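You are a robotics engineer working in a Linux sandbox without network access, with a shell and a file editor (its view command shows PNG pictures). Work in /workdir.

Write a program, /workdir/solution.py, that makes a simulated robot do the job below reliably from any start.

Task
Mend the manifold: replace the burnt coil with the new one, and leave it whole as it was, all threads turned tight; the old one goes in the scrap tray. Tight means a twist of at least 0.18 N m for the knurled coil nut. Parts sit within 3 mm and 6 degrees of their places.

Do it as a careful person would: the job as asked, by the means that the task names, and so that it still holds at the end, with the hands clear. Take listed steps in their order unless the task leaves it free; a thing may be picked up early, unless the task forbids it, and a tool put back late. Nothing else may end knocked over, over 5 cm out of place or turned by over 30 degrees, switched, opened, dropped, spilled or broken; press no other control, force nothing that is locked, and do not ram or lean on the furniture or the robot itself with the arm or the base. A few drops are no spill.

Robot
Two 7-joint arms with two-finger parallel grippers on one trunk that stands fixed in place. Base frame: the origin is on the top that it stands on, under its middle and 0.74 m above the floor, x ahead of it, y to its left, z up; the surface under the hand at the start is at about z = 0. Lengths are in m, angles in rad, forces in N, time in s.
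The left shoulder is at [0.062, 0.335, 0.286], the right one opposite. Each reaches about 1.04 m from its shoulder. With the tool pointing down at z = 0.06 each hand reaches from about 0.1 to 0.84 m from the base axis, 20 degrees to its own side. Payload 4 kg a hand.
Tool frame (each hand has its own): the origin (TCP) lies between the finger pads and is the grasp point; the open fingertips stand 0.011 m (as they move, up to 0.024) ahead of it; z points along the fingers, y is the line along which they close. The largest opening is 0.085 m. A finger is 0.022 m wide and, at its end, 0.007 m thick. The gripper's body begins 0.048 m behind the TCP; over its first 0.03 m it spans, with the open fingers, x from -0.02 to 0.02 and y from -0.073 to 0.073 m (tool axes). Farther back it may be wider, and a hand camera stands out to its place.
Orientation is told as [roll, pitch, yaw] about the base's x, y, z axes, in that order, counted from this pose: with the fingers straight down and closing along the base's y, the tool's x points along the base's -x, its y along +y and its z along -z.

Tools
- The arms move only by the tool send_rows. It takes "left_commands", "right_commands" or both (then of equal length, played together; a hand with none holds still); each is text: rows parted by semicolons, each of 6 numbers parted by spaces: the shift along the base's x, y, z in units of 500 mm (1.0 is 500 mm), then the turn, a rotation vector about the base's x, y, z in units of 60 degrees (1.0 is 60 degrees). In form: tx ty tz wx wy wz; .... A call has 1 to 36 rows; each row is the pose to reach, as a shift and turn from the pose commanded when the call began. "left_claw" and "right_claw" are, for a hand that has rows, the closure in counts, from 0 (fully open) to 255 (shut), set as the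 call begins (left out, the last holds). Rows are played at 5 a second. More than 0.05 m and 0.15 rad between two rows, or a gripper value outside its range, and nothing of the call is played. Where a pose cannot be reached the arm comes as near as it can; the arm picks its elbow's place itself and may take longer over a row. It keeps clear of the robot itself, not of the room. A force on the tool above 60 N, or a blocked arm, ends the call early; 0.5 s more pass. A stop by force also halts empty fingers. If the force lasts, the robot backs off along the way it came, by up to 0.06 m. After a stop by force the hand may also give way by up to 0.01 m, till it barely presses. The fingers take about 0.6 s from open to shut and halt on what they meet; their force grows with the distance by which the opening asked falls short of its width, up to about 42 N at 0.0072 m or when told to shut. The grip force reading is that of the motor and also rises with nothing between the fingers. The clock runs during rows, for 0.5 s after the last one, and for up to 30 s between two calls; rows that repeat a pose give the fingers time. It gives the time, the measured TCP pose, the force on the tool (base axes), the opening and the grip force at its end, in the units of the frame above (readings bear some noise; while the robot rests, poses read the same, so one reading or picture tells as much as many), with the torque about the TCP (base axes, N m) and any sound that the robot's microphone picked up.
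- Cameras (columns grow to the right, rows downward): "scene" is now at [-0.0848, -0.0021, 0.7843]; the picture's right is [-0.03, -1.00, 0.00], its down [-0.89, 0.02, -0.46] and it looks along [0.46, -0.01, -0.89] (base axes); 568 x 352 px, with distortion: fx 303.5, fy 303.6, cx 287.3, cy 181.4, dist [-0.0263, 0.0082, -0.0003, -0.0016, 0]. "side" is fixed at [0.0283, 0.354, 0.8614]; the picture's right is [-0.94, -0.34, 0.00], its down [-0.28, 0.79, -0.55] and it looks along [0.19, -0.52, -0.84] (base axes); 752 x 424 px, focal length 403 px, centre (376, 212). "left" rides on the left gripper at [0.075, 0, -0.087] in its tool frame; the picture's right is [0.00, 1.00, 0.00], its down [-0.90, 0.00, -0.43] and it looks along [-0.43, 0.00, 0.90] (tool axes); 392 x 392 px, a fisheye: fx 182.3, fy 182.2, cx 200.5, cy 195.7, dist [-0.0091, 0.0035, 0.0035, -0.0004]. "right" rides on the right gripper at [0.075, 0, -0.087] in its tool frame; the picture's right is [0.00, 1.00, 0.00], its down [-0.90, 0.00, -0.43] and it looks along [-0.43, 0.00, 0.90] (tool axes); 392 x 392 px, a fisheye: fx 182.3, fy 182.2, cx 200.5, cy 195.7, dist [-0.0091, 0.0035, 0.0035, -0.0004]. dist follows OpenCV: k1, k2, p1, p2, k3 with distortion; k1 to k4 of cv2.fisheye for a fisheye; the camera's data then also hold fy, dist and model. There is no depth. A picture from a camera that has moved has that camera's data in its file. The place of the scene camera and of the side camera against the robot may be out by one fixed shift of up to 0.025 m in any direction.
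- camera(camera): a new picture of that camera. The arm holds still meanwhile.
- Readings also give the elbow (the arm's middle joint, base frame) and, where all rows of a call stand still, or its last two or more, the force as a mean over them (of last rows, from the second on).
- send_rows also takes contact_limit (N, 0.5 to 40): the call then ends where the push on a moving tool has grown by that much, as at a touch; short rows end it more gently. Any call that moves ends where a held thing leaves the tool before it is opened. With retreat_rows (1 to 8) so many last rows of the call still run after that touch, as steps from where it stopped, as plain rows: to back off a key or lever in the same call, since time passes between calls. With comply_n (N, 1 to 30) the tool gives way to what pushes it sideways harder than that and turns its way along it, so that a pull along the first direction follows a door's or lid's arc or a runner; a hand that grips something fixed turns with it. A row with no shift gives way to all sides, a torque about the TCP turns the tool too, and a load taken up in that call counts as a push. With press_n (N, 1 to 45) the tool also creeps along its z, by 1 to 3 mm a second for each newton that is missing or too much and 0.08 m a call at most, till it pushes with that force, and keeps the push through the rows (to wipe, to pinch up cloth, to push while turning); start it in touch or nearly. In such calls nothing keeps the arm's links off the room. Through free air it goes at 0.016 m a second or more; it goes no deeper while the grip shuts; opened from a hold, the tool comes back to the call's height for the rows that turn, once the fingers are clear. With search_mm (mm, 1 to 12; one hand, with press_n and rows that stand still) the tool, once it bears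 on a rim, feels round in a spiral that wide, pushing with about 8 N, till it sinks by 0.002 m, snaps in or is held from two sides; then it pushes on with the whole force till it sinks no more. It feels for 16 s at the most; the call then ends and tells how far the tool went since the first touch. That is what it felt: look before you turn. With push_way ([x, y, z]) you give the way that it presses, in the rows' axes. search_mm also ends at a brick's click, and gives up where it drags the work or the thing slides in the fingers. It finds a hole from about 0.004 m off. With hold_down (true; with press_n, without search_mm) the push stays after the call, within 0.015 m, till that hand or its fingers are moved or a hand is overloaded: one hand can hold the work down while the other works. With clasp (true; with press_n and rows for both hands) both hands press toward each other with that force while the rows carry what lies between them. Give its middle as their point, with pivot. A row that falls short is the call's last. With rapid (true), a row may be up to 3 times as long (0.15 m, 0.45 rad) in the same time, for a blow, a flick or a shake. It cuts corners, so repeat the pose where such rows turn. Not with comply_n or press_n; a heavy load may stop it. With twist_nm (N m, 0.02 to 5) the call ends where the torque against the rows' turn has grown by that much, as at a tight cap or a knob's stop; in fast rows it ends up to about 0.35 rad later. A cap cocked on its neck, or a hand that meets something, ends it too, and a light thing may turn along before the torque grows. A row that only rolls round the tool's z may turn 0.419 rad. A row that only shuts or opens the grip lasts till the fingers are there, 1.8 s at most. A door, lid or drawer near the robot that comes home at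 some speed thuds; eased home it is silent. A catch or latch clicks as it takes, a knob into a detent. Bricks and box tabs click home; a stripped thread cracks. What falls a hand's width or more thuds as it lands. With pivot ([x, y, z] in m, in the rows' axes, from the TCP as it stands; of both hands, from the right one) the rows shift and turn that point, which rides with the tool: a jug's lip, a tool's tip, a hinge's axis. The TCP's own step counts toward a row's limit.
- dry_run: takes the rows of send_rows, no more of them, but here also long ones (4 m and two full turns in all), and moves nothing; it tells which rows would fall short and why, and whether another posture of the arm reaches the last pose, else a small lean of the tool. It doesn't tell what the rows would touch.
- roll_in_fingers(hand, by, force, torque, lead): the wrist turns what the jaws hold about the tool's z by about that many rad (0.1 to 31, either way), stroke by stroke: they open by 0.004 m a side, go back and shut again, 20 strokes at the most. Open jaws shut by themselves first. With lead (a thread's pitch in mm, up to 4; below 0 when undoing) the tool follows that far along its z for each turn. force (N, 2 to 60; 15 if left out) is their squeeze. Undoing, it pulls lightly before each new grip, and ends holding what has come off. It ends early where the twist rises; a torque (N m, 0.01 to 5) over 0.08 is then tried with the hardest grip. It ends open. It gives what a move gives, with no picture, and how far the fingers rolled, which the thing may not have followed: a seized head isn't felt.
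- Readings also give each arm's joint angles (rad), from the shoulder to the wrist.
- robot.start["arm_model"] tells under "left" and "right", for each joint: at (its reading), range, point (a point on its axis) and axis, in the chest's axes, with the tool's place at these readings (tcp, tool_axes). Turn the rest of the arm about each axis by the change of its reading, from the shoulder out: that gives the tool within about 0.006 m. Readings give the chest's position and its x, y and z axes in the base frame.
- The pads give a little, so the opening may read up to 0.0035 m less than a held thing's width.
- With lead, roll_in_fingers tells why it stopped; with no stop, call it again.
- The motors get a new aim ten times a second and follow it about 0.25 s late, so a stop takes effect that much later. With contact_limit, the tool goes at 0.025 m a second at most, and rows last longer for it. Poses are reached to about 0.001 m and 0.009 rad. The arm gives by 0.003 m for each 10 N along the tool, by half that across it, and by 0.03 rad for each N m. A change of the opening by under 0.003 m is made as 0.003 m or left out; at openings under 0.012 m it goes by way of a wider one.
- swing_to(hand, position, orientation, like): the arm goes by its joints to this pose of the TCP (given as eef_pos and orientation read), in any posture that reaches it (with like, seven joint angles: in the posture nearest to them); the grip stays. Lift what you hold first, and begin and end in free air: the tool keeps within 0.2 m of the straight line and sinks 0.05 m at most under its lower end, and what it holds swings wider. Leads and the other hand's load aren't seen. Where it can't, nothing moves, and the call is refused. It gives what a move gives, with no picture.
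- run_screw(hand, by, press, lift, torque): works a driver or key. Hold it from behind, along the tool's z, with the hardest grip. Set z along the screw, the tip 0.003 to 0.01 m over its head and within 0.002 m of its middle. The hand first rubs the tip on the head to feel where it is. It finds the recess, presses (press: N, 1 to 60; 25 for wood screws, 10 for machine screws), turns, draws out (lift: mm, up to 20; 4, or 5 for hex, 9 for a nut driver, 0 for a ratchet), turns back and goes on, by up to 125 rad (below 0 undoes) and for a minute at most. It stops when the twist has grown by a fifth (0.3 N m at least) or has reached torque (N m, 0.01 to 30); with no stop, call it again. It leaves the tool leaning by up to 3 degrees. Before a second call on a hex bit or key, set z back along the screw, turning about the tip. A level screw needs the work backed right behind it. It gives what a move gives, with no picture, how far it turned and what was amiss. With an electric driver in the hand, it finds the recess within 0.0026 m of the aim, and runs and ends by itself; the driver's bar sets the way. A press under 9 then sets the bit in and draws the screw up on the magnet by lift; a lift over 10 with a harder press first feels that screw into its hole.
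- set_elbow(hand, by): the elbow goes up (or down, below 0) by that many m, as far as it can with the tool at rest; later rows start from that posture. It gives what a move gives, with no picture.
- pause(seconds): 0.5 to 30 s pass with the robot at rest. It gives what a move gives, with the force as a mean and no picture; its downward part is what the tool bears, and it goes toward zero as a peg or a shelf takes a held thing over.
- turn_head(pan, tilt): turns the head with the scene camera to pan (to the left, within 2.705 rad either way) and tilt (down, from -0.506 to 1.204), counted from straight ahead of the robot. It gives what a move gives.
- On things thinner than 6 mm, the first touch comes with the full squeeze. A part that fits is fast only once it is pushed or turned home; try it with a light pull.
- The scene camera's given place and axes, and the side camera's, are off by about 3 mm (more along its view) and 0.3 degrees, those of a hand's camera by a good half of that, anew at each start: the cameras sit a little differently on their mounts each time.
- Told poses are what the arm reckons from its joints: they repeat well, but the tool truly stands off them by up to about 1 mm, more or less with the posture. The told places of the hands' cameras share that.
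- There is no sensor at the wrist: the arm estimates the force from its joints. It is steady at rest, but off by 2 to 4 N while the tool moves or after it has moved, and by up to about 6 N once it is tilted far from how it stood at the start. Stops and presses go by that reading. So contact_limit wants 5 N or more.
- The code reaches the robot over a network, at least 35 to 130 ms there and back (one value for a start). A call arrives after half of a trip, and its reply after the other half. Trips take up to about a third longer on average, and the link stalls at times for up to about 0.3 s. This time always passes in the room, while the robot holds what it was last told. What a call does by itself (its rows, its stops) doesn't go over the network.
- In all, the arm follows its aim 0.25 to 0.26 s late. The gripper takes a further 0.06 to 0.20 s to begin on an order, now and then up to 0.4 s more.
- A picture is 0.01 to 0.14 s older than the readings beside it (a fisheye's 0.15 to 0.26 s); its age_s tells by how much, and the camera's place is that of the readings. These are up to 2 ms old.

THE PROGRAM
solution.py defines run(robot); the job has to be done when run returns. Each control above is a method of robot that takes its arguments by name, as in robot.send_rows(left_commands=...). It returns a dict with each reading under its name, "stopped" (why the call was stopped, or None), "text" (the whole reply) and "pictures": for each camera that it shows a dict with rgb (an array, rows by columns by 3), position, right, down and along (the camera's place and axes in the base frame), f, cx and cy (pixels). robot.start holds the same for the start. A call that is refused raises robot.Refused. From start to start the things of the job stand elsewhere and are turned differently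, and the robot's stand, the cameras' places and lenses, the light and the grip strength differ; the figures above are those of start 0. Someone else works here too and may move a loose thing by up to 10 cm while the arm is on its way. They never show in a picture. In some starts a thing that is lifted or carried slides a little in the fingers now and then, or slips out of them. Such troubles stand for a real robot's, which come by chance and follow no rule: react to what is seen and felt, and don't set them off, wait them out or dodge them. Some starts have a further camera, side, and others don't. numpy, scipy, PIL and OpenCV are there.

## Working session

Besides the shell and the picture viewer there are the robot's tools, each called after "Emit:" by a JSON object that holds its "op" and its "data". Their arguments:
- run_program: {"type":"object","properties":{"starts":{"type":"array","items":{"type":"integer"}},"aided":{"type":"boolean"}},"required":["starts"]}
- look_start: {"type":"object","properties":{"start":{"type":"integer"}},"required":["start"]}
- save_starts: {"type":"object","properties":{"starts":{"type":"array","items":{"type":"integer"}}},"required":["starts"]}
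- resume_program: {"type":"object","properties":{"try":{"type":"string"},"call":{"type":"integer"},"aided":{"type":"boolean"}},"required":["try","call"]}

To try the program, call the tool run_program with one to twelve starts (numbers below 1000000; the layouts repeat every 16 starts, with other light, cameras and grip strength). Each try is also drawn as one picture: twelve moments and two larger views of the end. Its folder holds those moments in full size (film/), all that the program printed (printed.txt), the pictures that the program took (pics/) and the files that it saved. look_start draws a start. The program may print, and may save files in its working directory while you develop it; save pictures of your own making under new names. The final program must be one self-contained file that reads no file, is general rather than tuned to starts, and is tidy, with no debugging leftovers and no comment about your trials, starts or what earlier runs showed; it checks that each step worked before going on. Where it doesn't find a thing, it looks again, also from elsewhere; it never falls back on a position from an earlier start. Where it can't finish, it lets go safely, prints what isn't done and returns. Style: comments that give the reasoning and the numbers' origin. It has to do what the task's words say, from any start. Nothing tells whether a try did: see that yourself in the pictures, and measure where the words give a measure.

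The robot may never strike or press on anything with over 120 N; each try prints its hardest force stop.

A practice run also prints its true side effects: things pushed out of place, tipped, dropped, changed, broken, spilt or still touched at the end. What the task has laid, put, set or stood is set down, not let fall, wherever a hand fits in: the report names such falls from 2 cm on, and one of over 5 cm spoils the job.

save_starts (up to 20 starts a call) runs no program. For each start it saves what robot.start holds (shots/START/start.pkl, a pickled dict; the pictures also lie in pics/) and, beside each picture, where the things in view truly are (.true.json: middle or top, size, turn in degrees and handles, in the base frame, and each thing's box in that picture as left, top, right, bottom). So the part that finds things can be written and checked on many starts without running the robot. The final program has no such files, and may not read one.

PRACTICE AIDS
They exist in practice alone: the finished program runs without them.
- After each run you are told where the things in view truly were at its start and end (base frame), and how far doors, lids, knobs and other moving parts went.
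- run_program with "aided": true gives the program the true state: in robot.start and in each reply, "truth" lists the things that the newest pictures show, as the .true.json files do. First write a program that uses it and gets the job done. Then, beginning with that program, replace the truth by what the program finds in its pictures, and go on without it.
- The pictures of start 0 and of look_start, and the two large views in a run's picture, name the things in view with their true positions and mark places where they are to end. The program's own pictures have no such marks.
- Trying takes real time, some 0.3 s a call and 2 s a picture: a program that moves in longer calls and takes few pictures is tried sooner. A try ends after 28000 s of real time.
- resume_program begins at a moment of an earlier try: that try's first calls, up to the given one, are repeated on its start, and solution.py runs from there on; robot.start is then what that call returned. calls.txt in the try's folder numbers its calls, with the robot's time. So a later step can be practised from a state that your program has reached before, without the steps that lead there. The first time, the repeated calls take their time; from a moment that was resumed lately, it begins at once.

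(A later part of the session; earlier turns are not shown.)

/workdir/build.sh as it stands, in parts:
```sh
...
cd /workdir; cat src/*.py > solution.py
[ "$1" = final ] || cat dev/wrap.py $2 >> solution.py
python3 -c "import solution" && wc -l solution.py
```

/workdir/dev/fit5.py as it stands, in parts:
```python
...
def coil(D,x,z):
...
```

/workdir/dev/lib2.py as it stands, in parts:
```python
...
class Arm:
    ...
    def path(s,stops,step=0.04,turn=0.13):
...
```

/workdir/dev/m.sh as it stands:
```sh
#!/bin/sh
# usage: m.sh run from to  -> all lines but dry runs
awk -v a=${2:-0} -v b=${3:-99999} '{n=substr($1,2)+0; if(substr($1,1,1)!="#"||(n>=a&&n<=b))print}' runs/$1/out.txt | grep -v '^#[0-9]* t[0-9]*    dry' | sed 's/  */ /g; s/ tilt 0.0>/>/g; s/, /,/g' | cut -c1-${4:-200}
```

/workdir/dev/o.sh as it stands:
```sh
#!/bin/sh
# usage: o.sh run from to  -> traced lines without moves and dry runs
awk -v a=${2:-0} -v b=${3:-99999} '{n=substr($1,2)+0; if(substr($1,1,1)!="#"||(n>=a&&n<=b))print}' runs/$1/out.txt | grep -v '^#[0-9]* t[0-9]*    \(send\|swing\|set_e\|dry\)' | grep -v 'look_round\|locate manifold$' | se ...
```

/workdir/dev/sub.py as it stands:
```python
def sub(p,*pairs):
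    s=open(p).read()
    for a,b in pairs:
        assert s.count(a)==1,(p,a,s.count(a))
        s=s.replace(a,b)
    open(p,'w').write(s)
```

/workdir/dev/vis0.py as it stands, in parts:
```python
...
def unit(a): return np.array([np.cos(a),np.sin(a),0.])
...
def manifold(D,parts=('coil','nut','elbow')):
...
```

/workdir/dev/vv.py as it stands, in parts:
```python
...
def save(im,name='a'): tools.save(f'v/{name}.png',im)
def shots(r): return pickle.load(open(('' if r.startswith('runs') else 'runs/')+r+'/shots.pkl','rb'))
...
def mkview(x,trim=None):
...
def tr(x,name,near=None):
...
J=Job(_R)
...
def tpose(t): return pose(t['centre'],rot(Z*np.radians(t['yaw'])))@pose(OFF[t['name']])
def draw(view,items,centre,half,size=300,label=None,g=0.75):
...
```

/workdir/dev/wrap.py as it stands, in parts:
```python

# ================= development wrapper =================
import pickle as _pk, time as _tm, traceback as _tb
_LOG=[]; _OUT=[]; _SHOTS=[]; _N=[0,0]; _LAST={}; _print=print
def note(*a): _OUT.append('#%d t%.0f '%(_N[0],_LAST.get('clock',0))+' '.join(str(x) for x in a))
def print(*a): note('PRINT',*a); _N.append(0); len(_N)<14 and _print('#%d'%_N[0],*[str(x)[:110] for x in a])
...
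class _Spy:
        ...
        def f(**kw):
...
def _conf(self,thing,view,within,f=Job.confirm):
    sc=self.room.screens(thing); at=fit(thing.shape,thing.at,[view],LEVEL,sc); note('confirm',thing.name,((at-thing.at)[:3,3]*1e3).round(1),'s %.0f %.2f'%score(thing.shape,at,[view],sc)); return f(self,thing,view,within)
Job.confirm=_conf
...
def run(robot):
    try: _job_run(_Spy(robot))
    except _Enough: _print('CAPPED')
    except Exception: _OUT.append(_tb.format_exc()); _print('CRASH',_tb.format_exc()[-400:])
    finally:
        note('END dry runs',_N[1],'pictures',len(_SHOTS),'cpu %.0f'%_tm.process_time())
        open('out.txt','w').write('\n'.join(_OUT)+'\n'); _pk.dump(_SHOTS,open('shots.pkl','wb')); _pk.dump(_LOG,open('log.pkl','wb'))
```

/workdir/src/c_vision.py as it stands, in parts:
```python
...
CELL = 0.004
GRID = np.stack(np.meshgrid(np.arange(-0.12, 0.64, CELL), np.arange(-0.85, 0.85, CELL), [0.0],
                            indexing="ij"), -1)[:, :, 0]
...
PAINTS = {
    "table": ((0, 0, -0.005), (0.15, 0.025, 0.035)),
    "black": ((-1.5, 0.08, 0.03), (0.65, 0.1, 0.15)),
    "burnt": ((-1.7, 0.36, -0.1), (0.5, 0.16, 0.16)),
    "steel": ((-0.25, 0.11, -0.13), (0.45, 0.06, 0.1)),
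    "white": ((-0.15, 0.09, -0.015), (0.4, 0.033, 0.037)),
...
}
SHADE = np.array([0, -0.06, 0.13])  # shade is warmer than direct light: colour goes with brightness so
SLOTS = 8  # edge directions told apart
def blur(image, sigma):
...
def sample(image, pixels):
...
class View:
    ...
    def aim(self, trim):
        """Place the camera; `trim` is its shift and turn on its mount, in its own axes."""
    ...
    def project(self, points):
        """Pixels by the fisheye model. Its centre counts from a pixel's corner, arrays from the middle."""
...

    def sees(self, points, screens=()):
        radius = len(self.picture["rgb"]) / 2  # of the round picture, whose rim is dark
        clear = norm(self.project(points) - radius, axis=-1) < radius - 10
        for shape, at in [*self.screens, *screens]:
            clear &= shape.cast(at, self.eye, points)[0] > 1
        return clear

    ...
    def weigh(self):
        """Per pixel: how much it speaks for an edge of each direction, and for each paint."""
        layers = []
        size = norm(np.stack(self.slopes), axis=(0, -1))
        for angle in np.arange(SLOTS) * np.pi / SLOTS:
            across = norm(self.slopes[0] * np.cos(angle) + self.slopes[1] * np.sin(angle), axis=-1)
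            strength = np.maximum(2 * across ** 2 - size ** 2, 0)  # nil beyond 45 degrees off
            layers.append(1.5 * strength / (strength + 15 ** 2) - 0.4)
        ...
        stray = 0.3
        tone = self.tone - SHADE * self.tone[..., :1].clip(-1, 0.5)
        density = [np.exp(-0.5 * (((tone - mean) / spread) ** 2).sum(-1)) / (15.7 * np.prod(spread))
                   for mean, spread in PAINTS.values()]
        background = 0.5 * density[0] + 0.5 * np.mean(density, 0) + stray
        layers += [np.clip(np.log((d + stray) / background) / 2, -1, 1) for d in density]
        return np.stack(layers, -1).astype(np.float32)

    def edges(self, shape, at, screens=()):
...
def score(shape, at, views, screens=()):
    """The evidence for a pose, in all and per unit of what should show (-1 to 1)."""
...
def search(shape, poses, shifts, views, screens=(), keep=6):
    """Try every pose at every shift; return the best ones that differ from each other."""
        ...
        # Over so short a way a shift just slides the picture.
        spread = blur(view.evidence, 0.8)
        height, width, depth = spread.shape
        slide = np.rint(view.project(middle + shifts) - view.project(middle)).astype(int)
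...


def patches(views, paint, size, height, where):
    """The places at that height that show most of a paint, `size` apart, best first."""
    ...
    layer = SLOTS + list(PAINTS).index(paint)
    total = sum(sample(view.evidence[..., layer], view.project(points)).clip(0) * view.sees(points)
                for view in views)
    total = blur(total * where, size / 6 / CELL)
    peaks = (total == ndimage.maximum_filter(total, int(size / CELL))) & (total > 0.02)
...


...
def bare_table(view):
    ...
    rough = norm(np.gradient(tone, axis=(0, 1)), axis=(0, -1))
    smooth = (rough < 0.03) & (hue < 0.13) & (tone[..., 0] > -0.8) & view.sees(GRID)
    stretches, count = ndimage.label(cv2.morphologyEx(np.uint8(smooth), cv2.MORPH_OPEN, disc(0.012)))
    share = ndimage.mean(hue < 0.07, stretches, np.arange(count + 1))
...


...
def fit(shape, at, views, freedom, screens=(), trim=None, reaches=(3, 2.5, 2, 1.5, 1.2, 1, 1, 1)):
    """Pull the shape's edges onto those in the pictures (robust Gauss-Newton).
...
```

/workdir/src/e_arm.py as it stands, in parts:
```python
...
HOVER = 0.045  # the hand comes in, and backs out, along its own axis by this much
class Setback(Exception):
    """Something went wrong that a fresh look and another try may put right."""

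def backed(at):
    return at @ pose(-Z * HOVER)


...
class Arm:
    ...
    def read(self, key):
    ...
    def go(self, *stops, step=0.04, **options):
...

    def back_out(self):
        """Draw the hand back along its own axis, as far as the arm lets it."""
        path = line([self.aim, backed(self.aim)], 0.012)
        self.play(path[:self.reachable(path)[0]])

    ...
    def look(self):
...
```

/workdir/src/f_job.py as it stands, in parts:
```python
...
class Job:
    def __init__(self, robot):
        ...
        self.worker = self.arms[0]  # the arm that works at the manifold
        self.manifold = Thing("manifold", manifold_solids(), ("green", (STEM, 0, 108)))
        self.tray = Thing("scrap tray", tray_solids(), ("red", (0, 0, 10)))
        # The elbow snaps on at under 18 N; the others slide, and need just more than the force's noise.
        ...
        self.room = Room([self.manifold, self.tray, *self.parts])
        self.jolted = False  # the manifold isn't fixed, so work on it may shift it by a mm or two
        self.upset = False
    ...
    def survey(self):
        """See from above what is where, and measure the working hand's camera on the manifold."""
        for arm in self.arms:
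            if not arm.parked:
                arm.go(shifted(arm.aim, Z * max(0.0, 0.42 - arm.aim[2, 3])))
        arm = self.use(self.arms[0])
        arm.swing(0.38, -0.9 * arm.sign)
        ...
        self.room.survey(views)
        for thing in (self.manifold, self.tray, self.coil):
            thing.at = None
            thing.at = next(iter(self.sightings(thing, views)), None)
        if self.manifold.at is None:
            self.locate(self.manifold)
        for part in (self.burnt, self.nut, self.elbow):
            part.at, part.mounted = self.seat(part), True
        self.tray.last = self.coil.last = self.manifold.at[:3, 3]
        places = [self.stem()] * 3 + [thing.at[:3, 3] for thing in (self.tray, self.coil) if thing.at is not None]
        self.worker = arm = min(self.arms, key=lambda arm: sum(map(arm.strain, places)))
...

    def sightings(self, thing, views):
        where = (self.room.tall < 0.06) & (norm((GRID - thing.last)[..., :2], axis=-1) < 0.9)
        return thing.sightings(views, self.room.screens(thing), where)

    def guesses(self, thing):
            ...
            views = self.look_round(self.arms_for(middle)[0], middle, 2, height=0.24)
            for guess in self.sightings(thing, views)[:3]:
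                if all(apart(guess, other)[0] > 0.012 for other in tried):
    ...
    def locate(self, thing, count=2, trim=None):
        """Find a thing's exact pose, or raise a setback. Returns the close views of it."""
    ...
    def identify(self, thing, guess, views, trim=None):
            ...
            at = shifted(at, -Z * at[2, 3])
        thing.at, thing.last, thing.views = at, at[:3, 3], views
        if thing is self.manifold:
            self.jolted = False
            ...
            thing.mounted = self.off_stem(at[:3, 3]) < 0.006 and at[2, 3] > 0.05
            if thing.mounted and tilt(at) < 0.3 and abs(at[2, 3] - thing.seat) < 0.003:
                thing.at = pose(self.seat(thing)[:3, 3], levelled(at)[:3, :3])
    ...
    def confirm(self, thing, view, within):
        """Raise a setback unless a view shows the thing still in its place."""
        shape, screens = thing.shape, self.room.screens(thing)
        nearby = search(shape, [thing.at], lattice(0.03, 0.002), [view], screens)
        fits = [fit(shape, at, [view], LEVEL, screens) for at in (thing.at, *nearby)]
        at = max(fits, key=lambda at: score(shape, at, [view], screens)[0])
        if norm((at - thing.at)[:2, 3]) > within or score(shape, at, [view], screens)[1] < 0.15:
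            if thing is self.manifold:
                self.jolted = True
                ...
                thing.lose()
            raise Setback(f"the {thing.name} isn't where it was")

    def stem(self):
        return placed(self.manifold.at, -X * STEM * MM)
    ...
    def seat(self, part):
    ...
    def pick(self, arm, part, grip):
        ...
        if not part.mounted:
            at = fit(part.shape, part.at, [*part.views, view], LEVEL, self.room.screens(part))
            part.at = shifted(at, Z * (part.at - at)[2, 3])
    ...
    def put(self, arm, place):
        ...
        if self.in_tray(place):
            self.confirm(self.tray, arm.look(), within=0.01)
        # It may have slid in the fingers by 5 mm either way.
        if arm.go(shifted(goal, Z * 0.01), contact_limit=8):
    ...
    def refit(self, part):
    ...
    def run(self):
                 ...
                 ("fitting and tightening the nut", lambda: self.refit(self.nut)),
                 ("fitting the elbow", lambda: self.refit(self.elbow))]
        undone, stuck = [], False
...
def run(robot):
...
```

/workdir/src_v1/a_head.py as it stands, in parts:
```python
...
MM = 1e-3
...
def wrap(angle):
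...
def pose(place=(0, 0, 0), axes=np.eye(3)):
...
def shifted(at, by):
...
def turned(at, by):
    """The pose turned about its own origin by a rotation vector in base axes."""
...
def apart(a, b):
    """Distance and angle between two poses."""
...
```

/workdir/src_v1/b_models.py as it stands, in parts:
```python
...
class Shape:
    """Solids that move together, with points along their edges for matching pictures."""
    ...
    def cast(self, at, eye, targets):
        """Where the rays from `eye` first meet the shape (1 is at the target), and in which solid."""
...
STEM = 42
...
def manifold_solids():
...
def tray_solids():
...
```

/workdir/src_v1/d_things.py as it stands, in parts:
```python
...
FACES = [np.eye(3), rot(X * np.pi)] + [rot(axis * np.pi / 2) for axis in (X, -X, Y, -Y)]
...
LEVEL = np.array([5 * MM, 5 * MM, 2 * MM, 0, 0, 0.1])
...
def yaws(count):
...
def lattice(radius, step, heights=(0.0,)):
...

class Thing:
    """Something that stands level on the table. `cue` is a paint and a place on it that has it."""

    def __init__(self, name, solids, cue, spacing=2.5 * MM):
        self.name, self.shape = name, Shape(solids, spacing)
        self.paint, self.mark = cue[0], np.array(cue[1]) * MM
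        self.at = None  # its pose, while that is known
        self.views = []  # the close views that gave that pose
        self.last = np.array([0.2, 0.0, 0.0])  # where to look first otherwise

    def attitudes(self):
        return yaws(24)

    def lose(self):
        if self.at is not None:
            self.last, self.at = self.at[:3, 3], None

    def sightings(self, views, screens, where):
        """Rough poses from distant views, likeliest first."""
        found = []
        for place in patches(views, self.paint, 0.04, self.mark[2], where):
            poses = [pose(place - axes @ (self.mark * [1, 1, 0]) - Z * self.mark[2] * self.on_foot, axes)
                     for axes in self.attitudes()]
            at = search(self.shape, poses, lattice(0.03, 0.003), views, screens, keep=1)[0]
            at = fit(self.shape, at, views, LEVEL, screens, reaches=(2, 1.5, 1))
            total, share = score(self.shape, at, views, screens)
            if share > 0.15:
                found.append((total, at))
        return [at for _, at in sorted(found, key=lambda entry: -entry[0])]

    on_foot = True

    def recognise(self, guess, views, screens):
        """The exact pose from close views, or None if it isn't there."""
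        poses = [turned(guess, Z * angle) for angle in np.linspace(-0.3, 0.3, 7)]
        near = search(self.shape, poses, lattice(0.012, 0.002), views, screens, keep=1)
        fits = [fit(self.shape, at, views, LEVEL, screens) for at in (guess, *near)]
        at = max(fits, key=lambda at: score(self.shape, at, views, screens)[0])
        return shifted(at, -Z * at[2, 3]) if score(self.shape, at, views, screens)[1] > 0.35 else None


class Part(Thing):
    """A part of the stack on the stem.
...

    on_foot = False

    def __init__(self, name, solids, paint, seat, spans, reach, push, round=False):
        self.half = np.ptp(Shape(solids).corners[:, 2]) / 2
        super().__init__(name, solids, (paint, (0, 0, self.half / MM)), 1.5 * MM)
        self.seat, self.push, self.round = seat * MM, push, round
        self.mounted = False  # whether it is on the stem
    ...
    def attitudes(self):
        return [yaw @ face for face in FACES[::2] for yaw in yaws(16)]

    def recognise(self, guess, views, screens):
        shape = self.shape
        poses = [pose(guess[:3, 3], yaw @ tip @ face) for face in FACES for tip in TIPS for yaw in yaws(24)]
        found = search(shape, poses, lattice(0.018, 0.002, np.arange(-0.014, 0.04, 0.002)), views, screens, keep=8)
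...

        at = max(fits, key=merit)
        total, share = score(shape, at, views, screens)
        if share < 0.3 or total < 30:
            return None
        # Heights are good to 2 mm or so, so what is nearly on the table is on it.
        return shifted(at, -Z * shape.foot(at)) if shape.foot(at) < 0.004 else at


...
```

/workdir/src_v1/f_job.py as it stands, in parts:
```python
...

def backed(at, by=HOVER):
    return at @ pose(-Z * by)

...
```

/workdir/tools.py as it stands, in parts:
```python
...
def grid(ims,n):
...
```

```bash
cd /workdir; for d in runs/022_*; do echo $d $(stat -c %y $d/printed.txt 2>/dev/null | cut -c12-19) $(tail -n1 $d/out.txt 2>/dev/null); done; ls -la runs/022_start11 runs/022_start1; tail -n 5 runs/022_start11/calls.txt; cat runs/022_start11/printed.txt; dmesg 2>/dev/null | tail -5; free -m; cat /sys/fs/cgroup/memory.events /sys/fs/cgroup/memory.peak 2>/dev/null; df -h . | tail -1; dev/m.sh 022_start12 0 2 400
```

```text
runs/022_start0 10:03:40 #305 t929 END dry runs 119 pictures 47 cpu 255
runs/022_start1 09:16:38
runs/022_start10 10:01:08 #304 t873 END dry runs 81 pictures 45 cpu 254
runs/022_start11 09:30:45
runs/022_start12 09:17:15 #13 t12 END dry runs 1 pictures 0 cpu 1
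runs/022_start13 09:17:06
runs/022_start2 09:36:21
runs/022_start4 10:03:15 #324 t999 END dry runs 101 pictures 57 cpu 284
runs/022_start5 10:03:00 #314 t946 END dry runs 94 pictures 49 cpu 244
runs/022_start7 10:04:08 #338 t1007 END dry runs 87 pictures 49 cpu 273
runs/022_start8 10:01:42 #310 t923 END dry runs 85 pictures 51 cpu 282
runs/022_start9 09:39:14
runs/022_start1:
total 96
drwxr-xr-x  4 agent agent  4096 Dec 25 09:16 .
drwxr-xr-x 63 agent agent  4096 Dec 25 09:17 ..
drwxr-xr-x  2 agent agent 12288 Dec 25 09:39 .link
drwxr-xr-x  2 agent agent  4096 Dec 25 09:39 pics
-rw-r--r--  1 agent agent     0 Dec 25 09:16 printed.txt
-rw-r--r--  1 agent agent 72296 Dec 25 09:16 solution.py

runs/022_start11:
total 1660
drwxr-xr-x  4 agent agent    4096 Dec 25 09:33 .
drwxr-xr-x 63 agent agent    4096 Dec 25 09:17 ..
-rw-r--r--  1 agent agent    3008 Jan  1  1970 calls.txt
drwxr-xr-x  2 agent agent    4096 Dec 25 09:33 film
-rw-r--r--  1 agent agent 1598246 Jan  1  1970 film.png
drwxr-xr-x  2 agent agent    4096 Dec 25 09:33 pics
-rw-r--r--  1 agent agent      95 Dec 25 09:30 printed.txt
-rw-r--r--  1 agent agent   72296 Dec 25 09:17 solution.py
148 345.2 s camera
149 345.6 s dry_run
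150 349.0 s send_rows
151 350.3 s pause
152 350.4 s camera
#109 Setback: the held thing left the tool
#109 The burnt coil has slipped out of the fingers.
               total        used        free      shared  buff/cache   available
Mem:            3984         336        3482          13         390        3647
Swap:              0           0           0
/dev/vda        252G  3.6G   78G   5% /
#0 t0 survey
#1 t2 send_ l 4 [0.5394,-0.0602,0.3736] [-0.01,-0.0,-0.0] F [-0.1,0.0,0.9] Tz -0.35 w 0.0851 q3 -0.0 
#1 t2 PRINT Setback: out of reach
#1 t2 recover
#1 t2 survey
#2 t2 send_ l 2 [0.5392,-0.0591,0.3767] [-0.01,-0.0,-0.0] F [-0.2,0.6,0.4] Tz -0.15 w 0.0851 q3 -0.0 
#2 t2 PRINT Setback: out of reach
#2 t2 recover
#2 t2 survey
```

```bash
cd /workdir && dev/o.sh 022_start4 0 12;  dev/o.sh 022_start4 100 215; echo; dev/o.sh 022_start8 170 215; echo; dev/o.sh 022_start7 0 12 300
```

```text
#0 t0 survey
#11 t29 sightings -> manifold <[271.8 81.1 1.6] yaw -105.0>1623 0.52 <[271. 81.2 1.2] yaw 75.1>1239 0.39 cpu 3.1
#11 t29 sightings -> scrap tray <[ 214.7 -158.2 -5.3] yaw 105.1>1361 0.61 <[ 209.5 -136.2 -3.1] yaw 105.6>1069 0.48 <[ 203.7 -149.9 1.5] yaw -74.2>1007 0.45 cpu 2.0
#11 t29 sightings -> new coil <[183.7 210.2 17.9] yaw 21.6>230 0.46 <[236.1 -90.6 16. ] yaw 113.1 tilt 90.0>104 0.24 <[236.7 508.5 17.9] yaw -90.5 tilt 90.0>97 0.37 cpu 2
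#11 t29 locate manifold 4 [0. 0. 0. 0. 0. 0.]
#101 t292 recognise -> manifold shots<14 <[265.4 81.3 0. ] yaw -105.3> s 3954 0.59 ERR [-0.6 0.3 -0. ] true yaw -105 tilt 0 cpu 0.9
#101 t292 recognise -> burnt coil shots<14 <[276.5 122.3 60. ] yaw -104.7> s 702 0.54 ERR [-0.5 0.8 -0. ] true yaw -105 tilt 0 cpu 25.9
#101 t292 shift burnt coil right [9]
#101 t292 pick right burnt coil grip<[ 0. 0. 18.9] yaw 90.0 tilt 180.0>33
#105 t326 confirm burnt coil [-1.3 0.8 -0.5] s 357 0.50
#108 t334 put right <[ 214.7 -158.2 16.2] yaw -104.7>
#111 t339 confirm scrap tray [-0.5 -0.1 -3. ] s 1214 0.31
#111 t339 PRINT Setback: the scrap tray isn't where it was
#111 t339 recover
#112 t340 put right <[ 364. -154. 17.5] yaw -104.5>
#117 t350 locate scrap tray
#124 t362 sightings -> scrap tray <[ 201.4 -144.5 2.2] yaw 105.4>2010 0.52 <[ 209.1 -160.5 -3.5] yaw -74.5>1843 0.50 <[ 214.7 -146.7 -0.7] yaw 104.8>1774 0.47 cpu 4.2
#130 t377 recognise -> scrap tray shots<20 <[ 205.5 -147.3 0. ] yaw 105.4> s 4557 0.55 ERR [-0.5 0.7 -0. ] true yaw -74 tilt 0 cpu 0.9
#130 t377 locate burnt coil
#136 t388 recognise -> burnt coil shots<22 <[ 364.6 -153.6 17.5] yaw -104.7> s 583 0.33 ERR [-0.3 0.9 -0.5] true yaw -105 tilt 0 cpu 42.0
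#136 t388 shift burnt coil right [9]
#136 t388 pick right burnt coil grip<[-0. -0. 18.9] yaw 90.0 tilt 180.0>33
#140 t397 confirm burnt coil [-0.6 0.2 1.2] s 349 0.39
#144 t410 in_hand -> <[ 1.7 -0.9 14. ] yaw 88.7 tilt 180.0> planned <[ 0.1 0. 19.2] yaw 90.0 tilt 180.0> cpu 0.1
#145 t414 put right <[ 205.5 -147.3 21.5] yaw -104.7>
#148 t420 confirm scrap tray [ 1.4 -0.5 -1. ] s 2683 0.66
#152 t435 locate burnt coil
#159 t452 recognise -> burnt coil shots<27 <[ 205.7 -146.5 22.6] yaw -104.7> s 686 0.44 ERR [-0.2 1. 0.6] true yaw -105 tilt 0 cpu 24.7
#159 t452 recognise -> scrap tray shots<27 <[ 205.7 -147.4 0. ] yaw 105.7> s 3957 0.58 ERR [-0.3 0.6 -0. ] true yaw -74 tilt 0 cpu 0.6
#166 t497 recognise -> manifold shots<29 <[265.3 81.4 0. ] yaw -105.5> s 4523 0.62 ERR [-0.7 0.4 -0. ] true yaw -105 tilt 0 cpu 0.9
#166 t497 locate new coil
#172 t511 recognise -> new coil shots<31 None cpu 11.3
#172 t511 PRINT The new coil isn't at [0.18 0.21].
#178 t544 sightings -> new coil <[ 82.3 209.2 15.4] yaw 19.9>388 0.52 <[460.9 -6.5 17.6] yaw -179.3 tilt 90.0>123 0.23 <[56.6 -8.9 17.2] yaw 111.3 tilt 90.0>92 0.16 cpu 1
#184 t602 recognise -> new coil shots<35 <[ 84.8 206. 17.5] yaw 19.4> s 1268 0.66 ERR [-0.5 1.1 -0.5] true yaw 20 tilt 0 cpu 11.5
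#184 t602 mount new coil
#184 t602 shift new coil right
#184 t602 pick right new coil grip<[ 0. -2. 18.3] yaw 0.0 tilt 180.0>38
#188 t629 confirm new coil [-0. -0.1 2.4] s 451 0.47
#191 t635 put right <[100. 166. 17.5] yaw -70.6>
#196 t649 locate new coil
#203 t666 recognise -> new coil shots<38 <[ 99.9 166.1 17.5] yaw -70.0> s 1227 0.67 ERR [-1. 1.4 -0.5] true yaw -70 tilt 0 cpu 11.2
#203 t666 mount new coil
#203 t666 pick right new coil grip<[ 0. -0. 18.9] yaw 90.0 tilt 180.0>33
#207 t686 confirm new coil [-0. 0.1 1.1] s 475 0.53
#212 t694 in_hand -> <[ 0.4 -0.8 17.6] yaw 90.4 tilt 180.0> planned <[ 0.4 0. 19. ] yaw 90.0 tilt 180.0> cpu 0.0

#175 t504 recognise -> manifold shots<30 <[218. -32.2 0. ] yaw -54.1> s 4650 0.67 ERR [ 0. -0.2 -0. ] true yaw -54 tilt 0 cpu 0.5
#175 t504 recognise -> new coil shots<30 <[193.9 2.1 59.4] yaw -55.0> s 751 0.61 ERR [-0.7 -0.1 -0.6] true yaw -55 tilt 0 cpu 9.4
#175 t504 locate nut
#181 t534 recognise -> nut shots<32 <[279.8 190. 6.1] yaw -32.9> s 504 0.77 ERR [-1.2 0. -0.9] true yaw -134 tilt 0 cpu 4.6
#181 t534 mount nut
#181 t534 pick left nut grip<[ 0. 0. 20.1] yaw 90.0 tilt 180.0>26
#185 t544 confirm nut [ 0.3 -0.5 0. ] s -241 -0.68
#185 t544 PRINT Setback: the nut isn't where it was
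#185 t544 recover
#187 t579 locate nut
#195 t592 recognise -> nut shots<35 None cpu 5.1
#195 t592 PRINT The nut isn't at [0.28 0.19].
#201 t610 sightings -> nut <[304.4 102.9 3.5] yaw 67.2>192 0.73 <[277.6 499.9 6.6] yaw -112.3 tilt 90.0>82 0.48 <[277.7 428.3 6.5] yaw -93.3 tilt 90.0>79 0.41 cpu 25.6
#207 t647 recognise -> nut shots<39 <[303.5 104.9 6.1] yaw 72.3> s 525 0.79 ERR [-0.5 -0.1 -0.9] true yaw -131 tilt 0 cpu 4.7
#207 t647 mount nut
#207 t647 pick left nut grip<[ 0. 0. 20.1] yaw 90.0 tilt 180.0>26
#211 t662 confirm nut [ 0.9 -0.1 0.5] s 307 0.86
#215 t668 in_hand -> <[ 0.1 -0.5 17.8] yaw 93.8 tilt 180.0> planned <[ 0.6 -0. 19.6] yaw 90.0 tilt 180.0> cpu 0.0

#0 t0 survey
#11 t28 sightings -> manifold <[ 227.2 -331.4 0.9] yaw -49.1>1159 0.46 <[ 227.5 -330.9 1.2] yaw 121.7>623 0.23 <[ 442.6 -272.8 0.9] yaw 74.0>465 0.19 cpu 7.0
#11 t28 sightings -> scrap tray <[ 166.4 -587.2 -2. ] yaw -58.6>664 0.68 <[ 166.3 -578.7 1.3] yaw 121.0>605 0.61 <[ 160.9 -589.3 -2.1] yaw -57.6>585 0.60 cpu 4.5
#11 t28 sightings -> new coil <[318.9 140. 17.6] yaw -175.6 tilt 90.0>167 0.35 <[ 135.4 -155.3 17.7] yaw 40.6>157 0.30 <[279.7 273.7 14.2] yaw 91.1 tilt 90.0>156 0.39 cpu 37.4
#11 t28 locate manifold 4 [0. 0. 0. 0. 0. 0.]
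```

View /workdir/v/a.png

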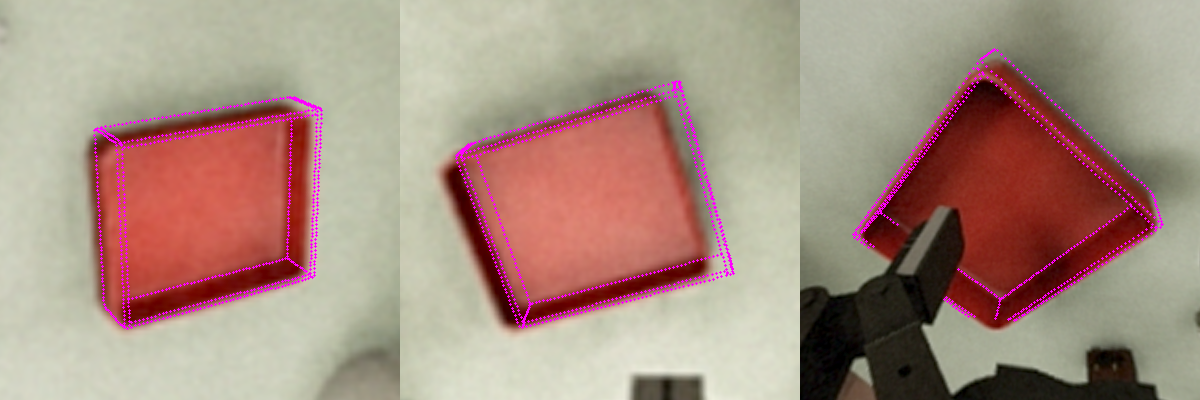

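```bash
cd /workdir && cat > dev/t7.py <<'EOF'
exec(open('dev/vv.py').read())
ims=[]
for r in sorted(glob.glob('runs/02[12]_*')):
    if not os.path.exists(r+'/shots.pkl') or '021_start10' in r: continue
    S=shots(r)
    c=[(norm(np.array(tr(x,'scrap tray')['centre'])-x['pic']['position']-0.16*np.array(x['pic']['along'])),k) for k,x in enumerate(S) if tr(x,'scrap tray')]
    if not c: continue
    k=min(c)[1]; x=S[k]; t=tr(x,'scrap tray'); print(r,t['size'])
    v=mkview(x); ims.append(draw(v,[(J.tray.shape,tpose(t))],tpose(t)[:3,3]+Z*0.015,0.11,400,r))
save(grid(ims[:6],3))
EOF
python3 dev/t7.py
```

```text
runs/021_start2 [0.13, 0.11, 0.03]
runs/021_start3 [0.13, 0.11, 0.03]
runs/022_start0 [0.13, 0.11, 0.03]
runs/022_start10 [0.13, 0.11, 0.03]
runs/022_start4 [0.13, 0.11, 0.03]
runs/022_start5 [0.13, 0.11, 0.03]
runs/022_start7 [0.13, 0.11, 0.03]
runs/022_start8 [0.13, 0.11, 0.03]
```

View /workdir/v/a.png

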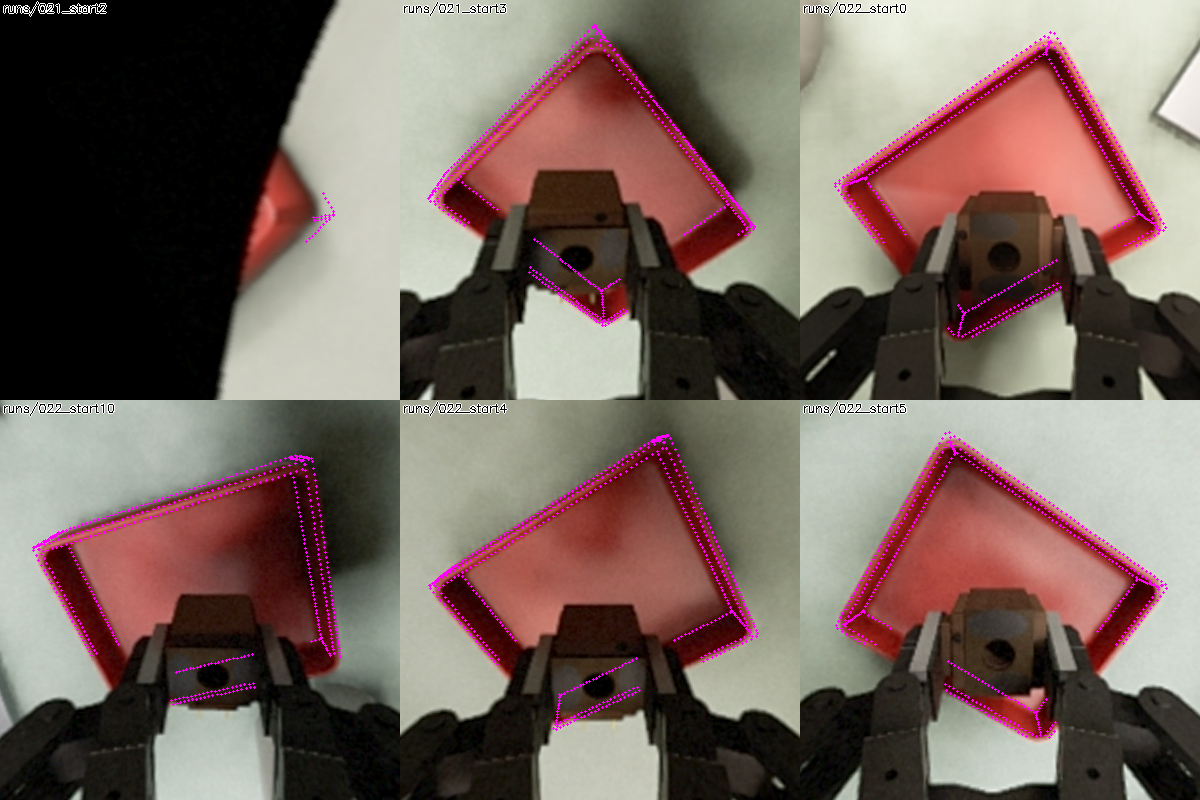

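```bash
cd /workdir && grep -h -o "heard: [a-z ]*" runs/022_*/out.txt | sort | uniq -c; grep -h "heard" runs/022_start0/out.txt | cut -c1-220; python3 - <<'EOF'
exec(open('dev/sub.py').read())
sub('src/c_vision.py',
('''            clear &= shape.cast(at, self.eye, points)[0] > 1
''','''            clear[clear] = shape.cast(at, self.eye, points[clear])[0] > 1
'''),
('''        density = [np.exp(-0.5 * (((tone - mean) / spread) ** 2).sum(-1)) / (15.7 * np.prod(spread))
                   for mean, spread in PAINTS.values()]
''','''        density = [np.exp(-0.5 * (((tone - mean) / spread) ** 2).sum(-1)) / (15.7 * spread.prod())
                   for mean, spread in np.float32(list(PAINTS.values()))]
'''),
('''SHADE = np.array([0, -0.06, 0.13])''','''SHADE = np.float32([0, -0.06, 0.13])'''),
('''        return np.stack(layers, -1).astype(np.float32)
''','''        return np.stack(layers, -1, dtype=np.float16)
'''),
('''        spread = blur(view.evidence, 0.8)
''','''        spread = blur(np.float32(view.evidence), 0.8)
'''),
('''    total = sum(sample(view.evidence[..., layer], view.project(points)).clip(0) * view.sees(points)
                for view in views)
''','''    total = sum(sample(np.float32(view.evidence[..., layer]), view.project(points)).clip(0)
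                * view.sees(points, among=where) for view in views)
'''),
('''    total = blur(total * where, size / 6 / CELL)''','''    total = blur(total, size / 6 / CELL)'''),
('''    def sees(self, points, screens=()):
        radius = len(self.picture["rgb"]) / 2  # of the round picture, whose rim is dark
        clear = norm(self.project(points) - radius, axis=-1) < radius - 10
''','''    def sees(self, points, screens=(), among=True):
        radius = len(self.picture["rgb"]) / 2  # of the round picture, whose rim is dark
        clear = (norm(self.project(points) - radius, axis=-1) < radius - 10) & among
'''),
('''    smooth = (rough < 0.03) & (hue < 0.13) & (tone[..., 0] > -0.8) & view.sees(GRID)
''','''    smooth = view.sees(GRID, among=(rough < 0.03) & (hue < 0.13) & (tone[..., 0] > -0.8))
'''))
s=open('src/d_things.py').read()
a=s.index('class Thing:'); b=s.index('class Part(Thing):')
s=s[:a]+'''class Thing:
    """Something that stands level on the table, with its origin at its foot.

    It is sought by a patch of one paint: `mark` is that patch's middle and `size` its width, in mm.
    """

    def __init__(self, name, solids, paint, mark, size, spacing=2.5):
        self.name, self.shape = name, Shape(solids, spacing * MM)
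        self.paint, self.mark, self.size = paint, np.array(mark) * MM, size * MM
        self.at = None  # its pose, while that is known
        self.sure = False  # whether that pose goes back to a close look
        self.last = np.array([0.2, 0.0, 0.0])  # where it was last; at first, the middle of the reach

    def lose(self):
        if self.at is not None:
            self.last = self.at[:3, 3]
        self.at, self.sure = None, False

    def attitudes(self):
        return [pose(-yaw @ self.mark, yaw) for yaw in yaws(24)]

    def sightings(self, views, screens, where):
        """Rough poses from distant views, likeliest first."""
        found = []
        for place in patches(views, self.paint, self.size, self.mark[2], where):
            poses = [shifted(at, place) for at in self.attitudes()]
            at = search(self.shape, poses, lattice(0.03, 0.003), views, screens, keep=1)[0]
            at = fit(self.shape, at, views, LEVEL, screens, reaches=(2, 1.5, 1))
            total, share = score(self.shape, at, views, screens)
            if share > 0.15:
                found.append((total, at))
        return [at for _, at in sorted(found, key=lambda entry: -entry[0])]

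    def match(self, guess, views, screens):
        """The best pose within 24 mm and 0.45 rad of the guess, tipped as that is, and its score per unit."""
        poses = [turned(guess, Z * angle) for angle in np.linspace(-0.45, 0.45, 9)]
        near = search(self.shape, poses, lattice(0.024, 0.002), views, screens, keep=1)
        fits = [fit(self.shape, at, views, LEVEL, screens) for at in (guess, *near)]
        at = max(fits, key=lambda at: score(self.shape, at, views, screens)[0])
        return at, score(self.shape, at, views, screens)[1]

    def recognise(self, guess, views, screens):
        """The exact pose from close views, or None if it isn't there."""
        at, share = self.match(guess, views, screens)
        return shifted(at, -Z * at[2, 3]) if share > 0.35 else None


'''+s[b:]
open('src/d_things.py','w').write(s)
sub('src/d_things.py',
('''    on_foot = False

''',''),
('''        super().__init__(name, solids, (paint, (0, 0, self.half / MM)), 1.5 * MM)
''','''        super().__init__(name, solids, paint, (0, 0, self.half / MM), 40, spacing=1.5)
'''),
('''        return [yaw @ face for face in FACES[::2] for yaw in yaws(16)]

    def recognise(self, guess, views, screens):
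        shape = self.shape
''','''        return [pose(axes=yaw @ face) for face in FACES[::2] for yaw in yaws(16)]

    def recognise(self, guess, views, screens):
        at, share = self.match(guess, views, screens)
        if not self.sure or share < 0.42 or apart(at, guess)[0] > 0.008:
            at = self.tumbled(guess, views, screens)
        # The true parts score 0.35 to 0.9 per unit, knobs and other look-alikes up to 0.25.
        total, share = score(self.shape, at, views, screens)
        if share < 0.3 or total < 30:
            return None
        # Heights are good to 2 mm or so, so what is nearly on the table is on it.
        foot = self.shape.foot(at)
        return shifted(at, -Z * foot) if foot < 0.004 else at

    def tumbled(self, guess, views, screens):
        """The best pose near the guess, whichever way up."""
        shape = self.shape
'''),
('''        at = max(fits, key=merit)
        total, share = score(shape, at, views, screens)
        if share < 0.3 or total < 30:
            return None
        # Heights are good to 2 mm or so, so what is nearly on the table is on it.
        return shifted(at, -Z * shape.foot(at)) if shape.foot(at) < 0.004 else at
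''','''        return max(fits, key=merit)
'''))
sub('src/e_arm.py',
('''def backed(at):
    return at @ pose(-Z * HOVER)''','''def backed(at, by=HOVER):
    return at @ pose(-Z * by)'''),
('''    def back_out(self):''','''    def back_out(self, by=HOVER):'''),
('''backed(self.aim)], 0.012)''','''backed(self.aim, by)], 0.012)'''))
sub('src/f_job.py',
('''manifold_solids(), ("green", (STEM, 0, 108)))''','''manifold_solids(), "green", (STEM, 0, 108), 40)'''),
('''tray_solids(), ("red", (0, 0, 10)))''','''tray_solids(), "red", (0, 0, 10), 200)'''),
('''        self.jolted = False  # the''','''        self.close_ups = []  # the views of the thing that was found last
        self.jolted = False  # the'''),
('''        for arm in self.arms:
            if not arm.parked:
                arm.go(shifted(arm.aim, Z * max(0.0, 0.42 - arm.aim[2, 3])))
''','''        for arm in self.arms:
            if not arm.parked and arm.aim[2, 3] < 0.4:
                arm.back_out(0.42 - arm.aim[2, 3])
'''),
('''        for thing in (self.manifold, self.tray, self.coil):
            thing.at = None
            thing.at = next(iter(self.sightings(thing, views)), None)
        if self.manifold.at is None:
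            self.locate(self.manifold)
        for part in (self.burnt, self.nut, self.elbow):
            part.at, part.mounted = self.seat(part), True
        self.tray.last = self.coil.last = self.manifold.at[:3, 3]
''','''        for thing in self.room.things:
            thing.lose()
        self.manifold.at = next(iter(self.sightings(self.manifold, views, self.manifold.last, 0.8)), None)
        if self.manifold.at is None:
            self.locate(self.manifold)
        for part in (self.burnt, self.nut, self.elbow):
            part.at, part.mounted, part.sure = self.seat(part), True, True
        for thing in (self.tray, self.coil):  # they are laid out beside it
            thing.last = self.manifold.at[:3, 3]
            thing.at = next(iter(self.sightings(thing, views, thing.last, 0.42)), None)
'''),
('''    def sightings(self, thing, views):
        where = (self.room.tall < 0.06) & (norm((GRID - thing.last)[..., :2], axis=-1) < 0.9)
''','''    def sightings(self, thing, views, middle, radius):
        where = (self.room.tall < 0.06) & (norm((GRID - middle)[..., :2], axis=-1) < radius)
'''),
('''self.sightings(thing, views)[:3]''','''self.sightings(thing, views, middle, 0.4)[:3]'''),
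('''            thing.at = None
        raise Setback(f"the {thing.name} isn't to be seen")''','''            thing.at, thing.sure = None, False
        raise Setback(f"the {thing.name} isn't to be seen")'''),
('''        thing.at, thing.last, thing.views = at, at[:3, 3], views
''','''        thing.at, thing.last, thing.sure, self.close_ups = at, at[:3, 3], True, views
'''),
('''abs(at[2, 3] - thing.seat) < 0.003:''','''abs(at[2, 3] - thing.seat) < 0.002:'''),
('''        """Raise a setback unless a view shows the thing still in its place."""
        shape, screens = thing.shape, self.room.screens(thing)
        nearby = search(shape, [thing.at], lattice(0.03, 0.002), [view], screens)
        fits = [fit(shape, at, [view], LEVEL, screens) for at in (thing.at, *nearby)]
        at = max(fits, key=lambda at: score(shape, at, [view], screens)[0])
        if norm((at - thing.at)[:2, 3]) > within or score(shape, at, [view], screens)[1] < 0.15:
''','''        """How far off its place a view shows a thing; more than `within` is a setback."""
        at, share = thing.match(thing.at, [view], self.room.screens(thing))
        shift = (at - thing.at)[:3, 3] * [1, 1, 0]
        if norm(shift) > within or share < 0.2:
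'''),
('''            raise Setback(f"the {thing.name} isn't where it was")
''','''            raise Setback(f"the {thing.name} isn't where it was")
        return shift
'''),
('''[*part.views, view]''','''[*self.close_ups, view]'''),
('''            self.confirm(self.tray, arm.look(), within=0.01)
''','''            shift = self.confirm(self.tray, arm.look(), within=0.02)
            self.tray.at, place, goal = (shifted(at, shift) for at in (self.tray.at, place, goal))
'''),
('''lambda: self.refit(self.elbow))]''','''lambda: self.refit(self.elbow)),
                 ("seeing that the burnt coil is still in the tray", self.scrap)]'''))
sub('dev/wrap.py',
('''    sc=self.room.screens(thing); at=fit(thing.shape,thing.at,[view],LEVEL,sc);''','''    sc=self.room.screens(thing); at=thing.match(thing.at,[view],sc)[0];'''),
('''# ================= development wrapper =================
''','''# ================= development wrapper =================
import resource as _rs
cv2.setNumThreads(1)
'''),
("""'cpu %.0f'%_tm.process_time())""","""'cpu %.0f'%_tm.process_time(),'MB',_rs.getrusage(0).ru_maxrss//1024)"""))
sub('dev/t6.py',("f=J.sightings(th,V); th.at=f[0];","f=J.sightings(th,V,J.manifold.last,0.8) if th is J.manifold else J.sightings(th,V,J.manifold.at[:3,3],0.42); th.at=f[0]; print(f[0][:3,3]);"))
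EOF
./build.sh dev; python3 dev/t6.py; python3 -c "import threadpoolctl" ; python3 -c "
import numpy as np; np.show_config()" | grep -i "name\|openblas config" | head -8
```

```text
      6 heard: pop
      1 heard: snap
      4 heard: snap 
#38 t128    send_ r 3 {'right_claw': 255} [0.2319, -0.0464, 0.1204] [0.0, -0.0, -2.76] F [-2.1, 1.5, -1.6] Tz 0.02 w 0.0158 q3 0.0 heard: pop
#295 t903    send_ r 11 {'contact_limit': 20} [0.232, -0.0459, 0.12] [-0.0, 0.0, -2.74] F [-2.4, -2.1, 15.5] Tz 0.09 w 0.0158 q3 0.3 heard: snap
1498 solution.py
import 86 MB peak; now 86 cpu 0.5
shots 111 MB peak; now 111 cpu 0.5
views 176 MB peak; now 176 cpu 0.8
survey 203 MB peak; now 191 cpu 0.9
[0.27178194 0.08109517 0.00164003]
manifold 221 MB peak; now 203 cpu 5.8
[ 0.21433428 -0.14919204 -0.00042881]
scrap tray 221 MB peak; now 204 cpu 6.6
[0.18374295 0.21016343 0.01788901]
new coil 221 MB peak; now 204 cpu 22.8
views4 225 MB peak; now 225 cpu 23.4
rec manifold 249 MB peak; now 250 cpu 25.3
rec coil 315 MB peak; now 262 cpu 53.7
[('knurled coil nut', [0.277, 0.121, 0.084], -105.0), ('knurled coil nut', [0.255, 0.04, 0.084], -105.0)]
[('knurled coil nut', [0.277, 0.121, 0.083], -163.0), ('knurled coil nut', [0.255, 0.04, 0.084], -105.0)]
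      "name": "gcc",
      "name": "cython",
      "name": "gcc",
      "name": "scipy-openblas",
      "openblas configuration": "OpenBLAS 0.3.30  USE64BITINT DYNAMIC_ARCH NO_AFFINITY Haswell MAX_THREADS=64",
      "name": "scipy-openblas",
      "openblas configuration": "OpenBLAS 0.3.30  USE64BITINT DYNAMIC_ARCH NO_AFFINITY Haswell MAX_THREADS=64",Traceback (most recent call last):
  File "<string>", line 1, in <module>
    import threadpoolctl
ModuleNotFoundError: No module named 'threadpoolctl'
numpy/__config__.py:155: UserWarning: Install `pyyaml` for better output
  warnings.warn("Install `pyyaml` for better output", stacklevel=1)
```

```bash
cd /workdir && grep -c snap runs/022_*/out.txt; dev/m.sh 022_start5 296 314 230 | grep -v "locate\|look_r"; grep -h "contact_limit': 20" runs/02*/out.txt | cut -c1-250; cat > dev/t8.py <<'EOF'
exec(open('dev/vv.py').read())
import cProfile,pstats
S=shots('022_start4'); V=[mkview(x) for x in S[:2]]; J.room.survey(V); W=[mkview(x) for x in S[33:35]]
J.manifold.at=J.sightings(J.manifold,V,J.manifold.last,0.8)[0]
def f():
    J.sightings(J.coil,V,J.manifold.at[:3,3],0.42); J.coil.recognise(pose((0.085,0.206,0.017)),W,J.room.screens(J.coil))
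t=time.process_time(); cProfile.run('f()','/tmp/prof'); print(time.process_time()-t); pstats.Stats('/tmp/prof').sort_stats('tottime').print_stats(8)
EOF
python3 dev/t8.py | tail -16 | cut -c1-150
```

```text
runs/022_start0/out.txt:1
runs/022_start10/out.txt:1
runs/022_start12/out.txt:0
runs/022_start4/out.txt:1
runs/022_start5/out.txt:0
runs/022_start7/out.txt:1
runs/022_start8/out.txt:1
#296 t909 send_ r 3 {'right_claw': 255} [0.3599,0.2425,0.0266] [0.0,0.0,2.73] F [-0.1,0.3,2.5] Tz 0.28 w 0.016 q3 0.5 
#298 t910 in_hand -> <[-1.6 0.7 17.2] yaw 87.2 tilt 180.0> planned <[ 0.2 -0. 16.8] yaw 90.0 tilt 180.0> cpu 0.0
#299 t912 send_ r 3 {'contact_limit': 30.0} [0.3592,0.2431,0.0393] [0.0,0.0,2.73] F [0.3,-0.5,0.3] Tz -0.14 w 0.016 q3 0.5 
#300 t915 send_ r 8 [0.2765,0.1085,0.1438] [-0.0,-0.0,2.75] F [-0.8,-1.6,1.4] Tz -0.06 w 0.016 q3 0.6 
#302 t917 confirm manifold [-0.4 0.2 0.3] s 2673 0.68
#302 t917 in_hand -> <[-1. -0.3 16.3] yaw 89.2 tilt 180.0> planned <[ 0.2 -0. 16.8] yaw 90.0 tilt 180.0> cpu 0.0
#303 t919 send_ r 1 [0.2767,0.1089,0.1343] [-0.0,0.0,2.75] F [0.5,-1.4,2.5] Tz 0.01 w 0.016 q3 0.6 
#304 t922 send_ r 11 {'contact_limit': 20} [0.2767,0.1096,0.1206] [-0.0,0.0,2.75] F [-0.3,-2.8,16.5] Tz 0.11 w 0.016 q3 0.5 
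#305 t924 send_ r 3 {'right_claw': 159} [0.2765,0.1094,0.1208] [-0.0,0.0,2.75] F [-0.2,0.1,2.3] Tz 0.11 w 0.032 q3 0.5 
#306 t926 send_ r 4 [0.2764,0.1089,0.1585] [-0.01,0.0,2.75] F [-0.7,0.6,-1.1] Tz 0.09 w 0.032 q3 0.6 
#307 t928 send_ r 3 {'right_claw': 0} [0.2764,0.1089,0.1581] [-0.0,0.0,2.75] F [-0.7,0.7,-1.1] Tz 0.08 w 0.0852 q3 0.6 
#308 t930 send_ r 3 [0.2765,0.1095,0.17] [-0.0,0.0,2.62] F [-0.9,0.0,-0.8] Tz -0.05 w 0.0852 q3 0.6 
#311 t936 send_ r 18 [0.2763,0.1091,0.1699] [-0.0,0.0,-1.57] F [-1.2,0.4,1.2] Tz 0.0 w 0.0852 q3 0.1 
#313 t938 recognise -> manifold shots<49 <[260.4 70.4 0. ] yaw -112.8> s 3839 0.62 ERR [-0.6 -0.6 -0. ] true yaw -113 tilt 0 cpu 0.6
#313 t938 recognise -> elbow shots<49 <[276.7 110.1 104.7] yaw -112.2> s 299 0.65 ERR [0.2 0.4 0.7] true yaw -112 tilt 0 cpu 5.1
#314 t946 send_ r 7 [0.2757,0.1089,0.3902] [-0.0,0.0,-1.57] F [-0.4,0.7,0.5] Tz 0.0 w 0.0852 q3 0.1 
#314 t946 PRINT The manifold is mended.
#314 t946 END dry runs 94 pictures 49 cpu 244
#297 t796    send_ r 11 {'contact_limit': 20} [0.1579, 0.0829, 0.1204] [0.0, -0.0, 0.28] F [-0.6, -2.1, 17.8] Tz -0.11 w 0.0161 q3 -0.8 heard: snap
#295 t903    send_ r 11 {'contact_limit': 20} [0.232, -0.0459, 0.12] [-0.0, 0.0, -2.74] F [-2.4, -2.1, 15.5] Tz 0.09 w 0.0158 q3 0.3 heard: snap
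#293 t844    send_ l 11 {'contact_limit': 20} [0.2121, -0.012, 0.1292] [-0.0, 0.0, 2.84] F [1.0, 0.1, 1.9] Tz 0.01 w 0.0161 q3 0.1 stopped in row 8 (left hand): the force on the tool changed by as much as was asked; the c
#312 t967    send_ r 11 {'contact_limit': 20} [0.2769, 0.1221, 0.1282] [0.0, 0.0, -0.27] F [-0.3, -1.1, 1.2] Tz 0.14 w 0.0159 q3 -1.3 stopped in row 9 (right hand): the force on the tool changed by as much as was asked; the 
#304 t922    send_ r 11 {'contact_limit': 20} [0.2767, 0.1096, 0.1206] [-0.0, 0.0, 2.75] F [-0.3, -2.8, 16.5] Tz 0.11 w 0.016 q3 0.5 
#327 t977    send_ l 11 {'contact_limit': 20} [0.202, -0.2957, 0.1296] [0.0, 0.0, -2.5] F [0.9, -0.4, 1.7] Tz 0.24 w 0.016 q3 0.3 stopped in row 11 (left hand): the force on the tool changed by as much as was asked; the 
#299 t896    send_ l 11 {'contact_limit': 20} [0.1935, 0.0016, 0.1285] [0.0, 0.0, -2.51] F [0.7, 0.0, 0.1] Tz -0.2 w 0.016 q3 0.7 stopped in row 9 (left hand): the force on the tool changed by as much as was asked; the c
         2981446 function calls (2981428 primitive calls) in 20.920 seconds

   Ordered by: internal time
   List reduced from 219 to 8 due to restriction <8>

   ncalls  tottime  percall  cumtime  percall filename:lineno(function)
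    41332    5.396    0.000    5.396    0.000 {method 'reduceat' of 'numpy.ufunc' objects}
    20666    3.975    0.000   10.410    0.001 /workdir/src/b_models.py:61(cast)
     3186    3.297    0.001    3.297    0.001 {method 'take' of 'numpy.ndarray' objects}
       20    3.130    0.156   19.275    0.964 /workdir/src/c_vision.py:155(search)
    70016    0.848    0.000    0.848    0.000 {method 'reduce' of 'numpy.ufunc' objects}
    18547    0.549    0.000    1.254    0.000 /workdir/src/c_vision.py:58(project)
     3622    0.364    0.000    9.891    0.003 /workdir/src/c_vision.py:108(edges)
     3266    0.326    0.000   12.987    0.004 /workdir/src/c_vision.py:120(marks)
```

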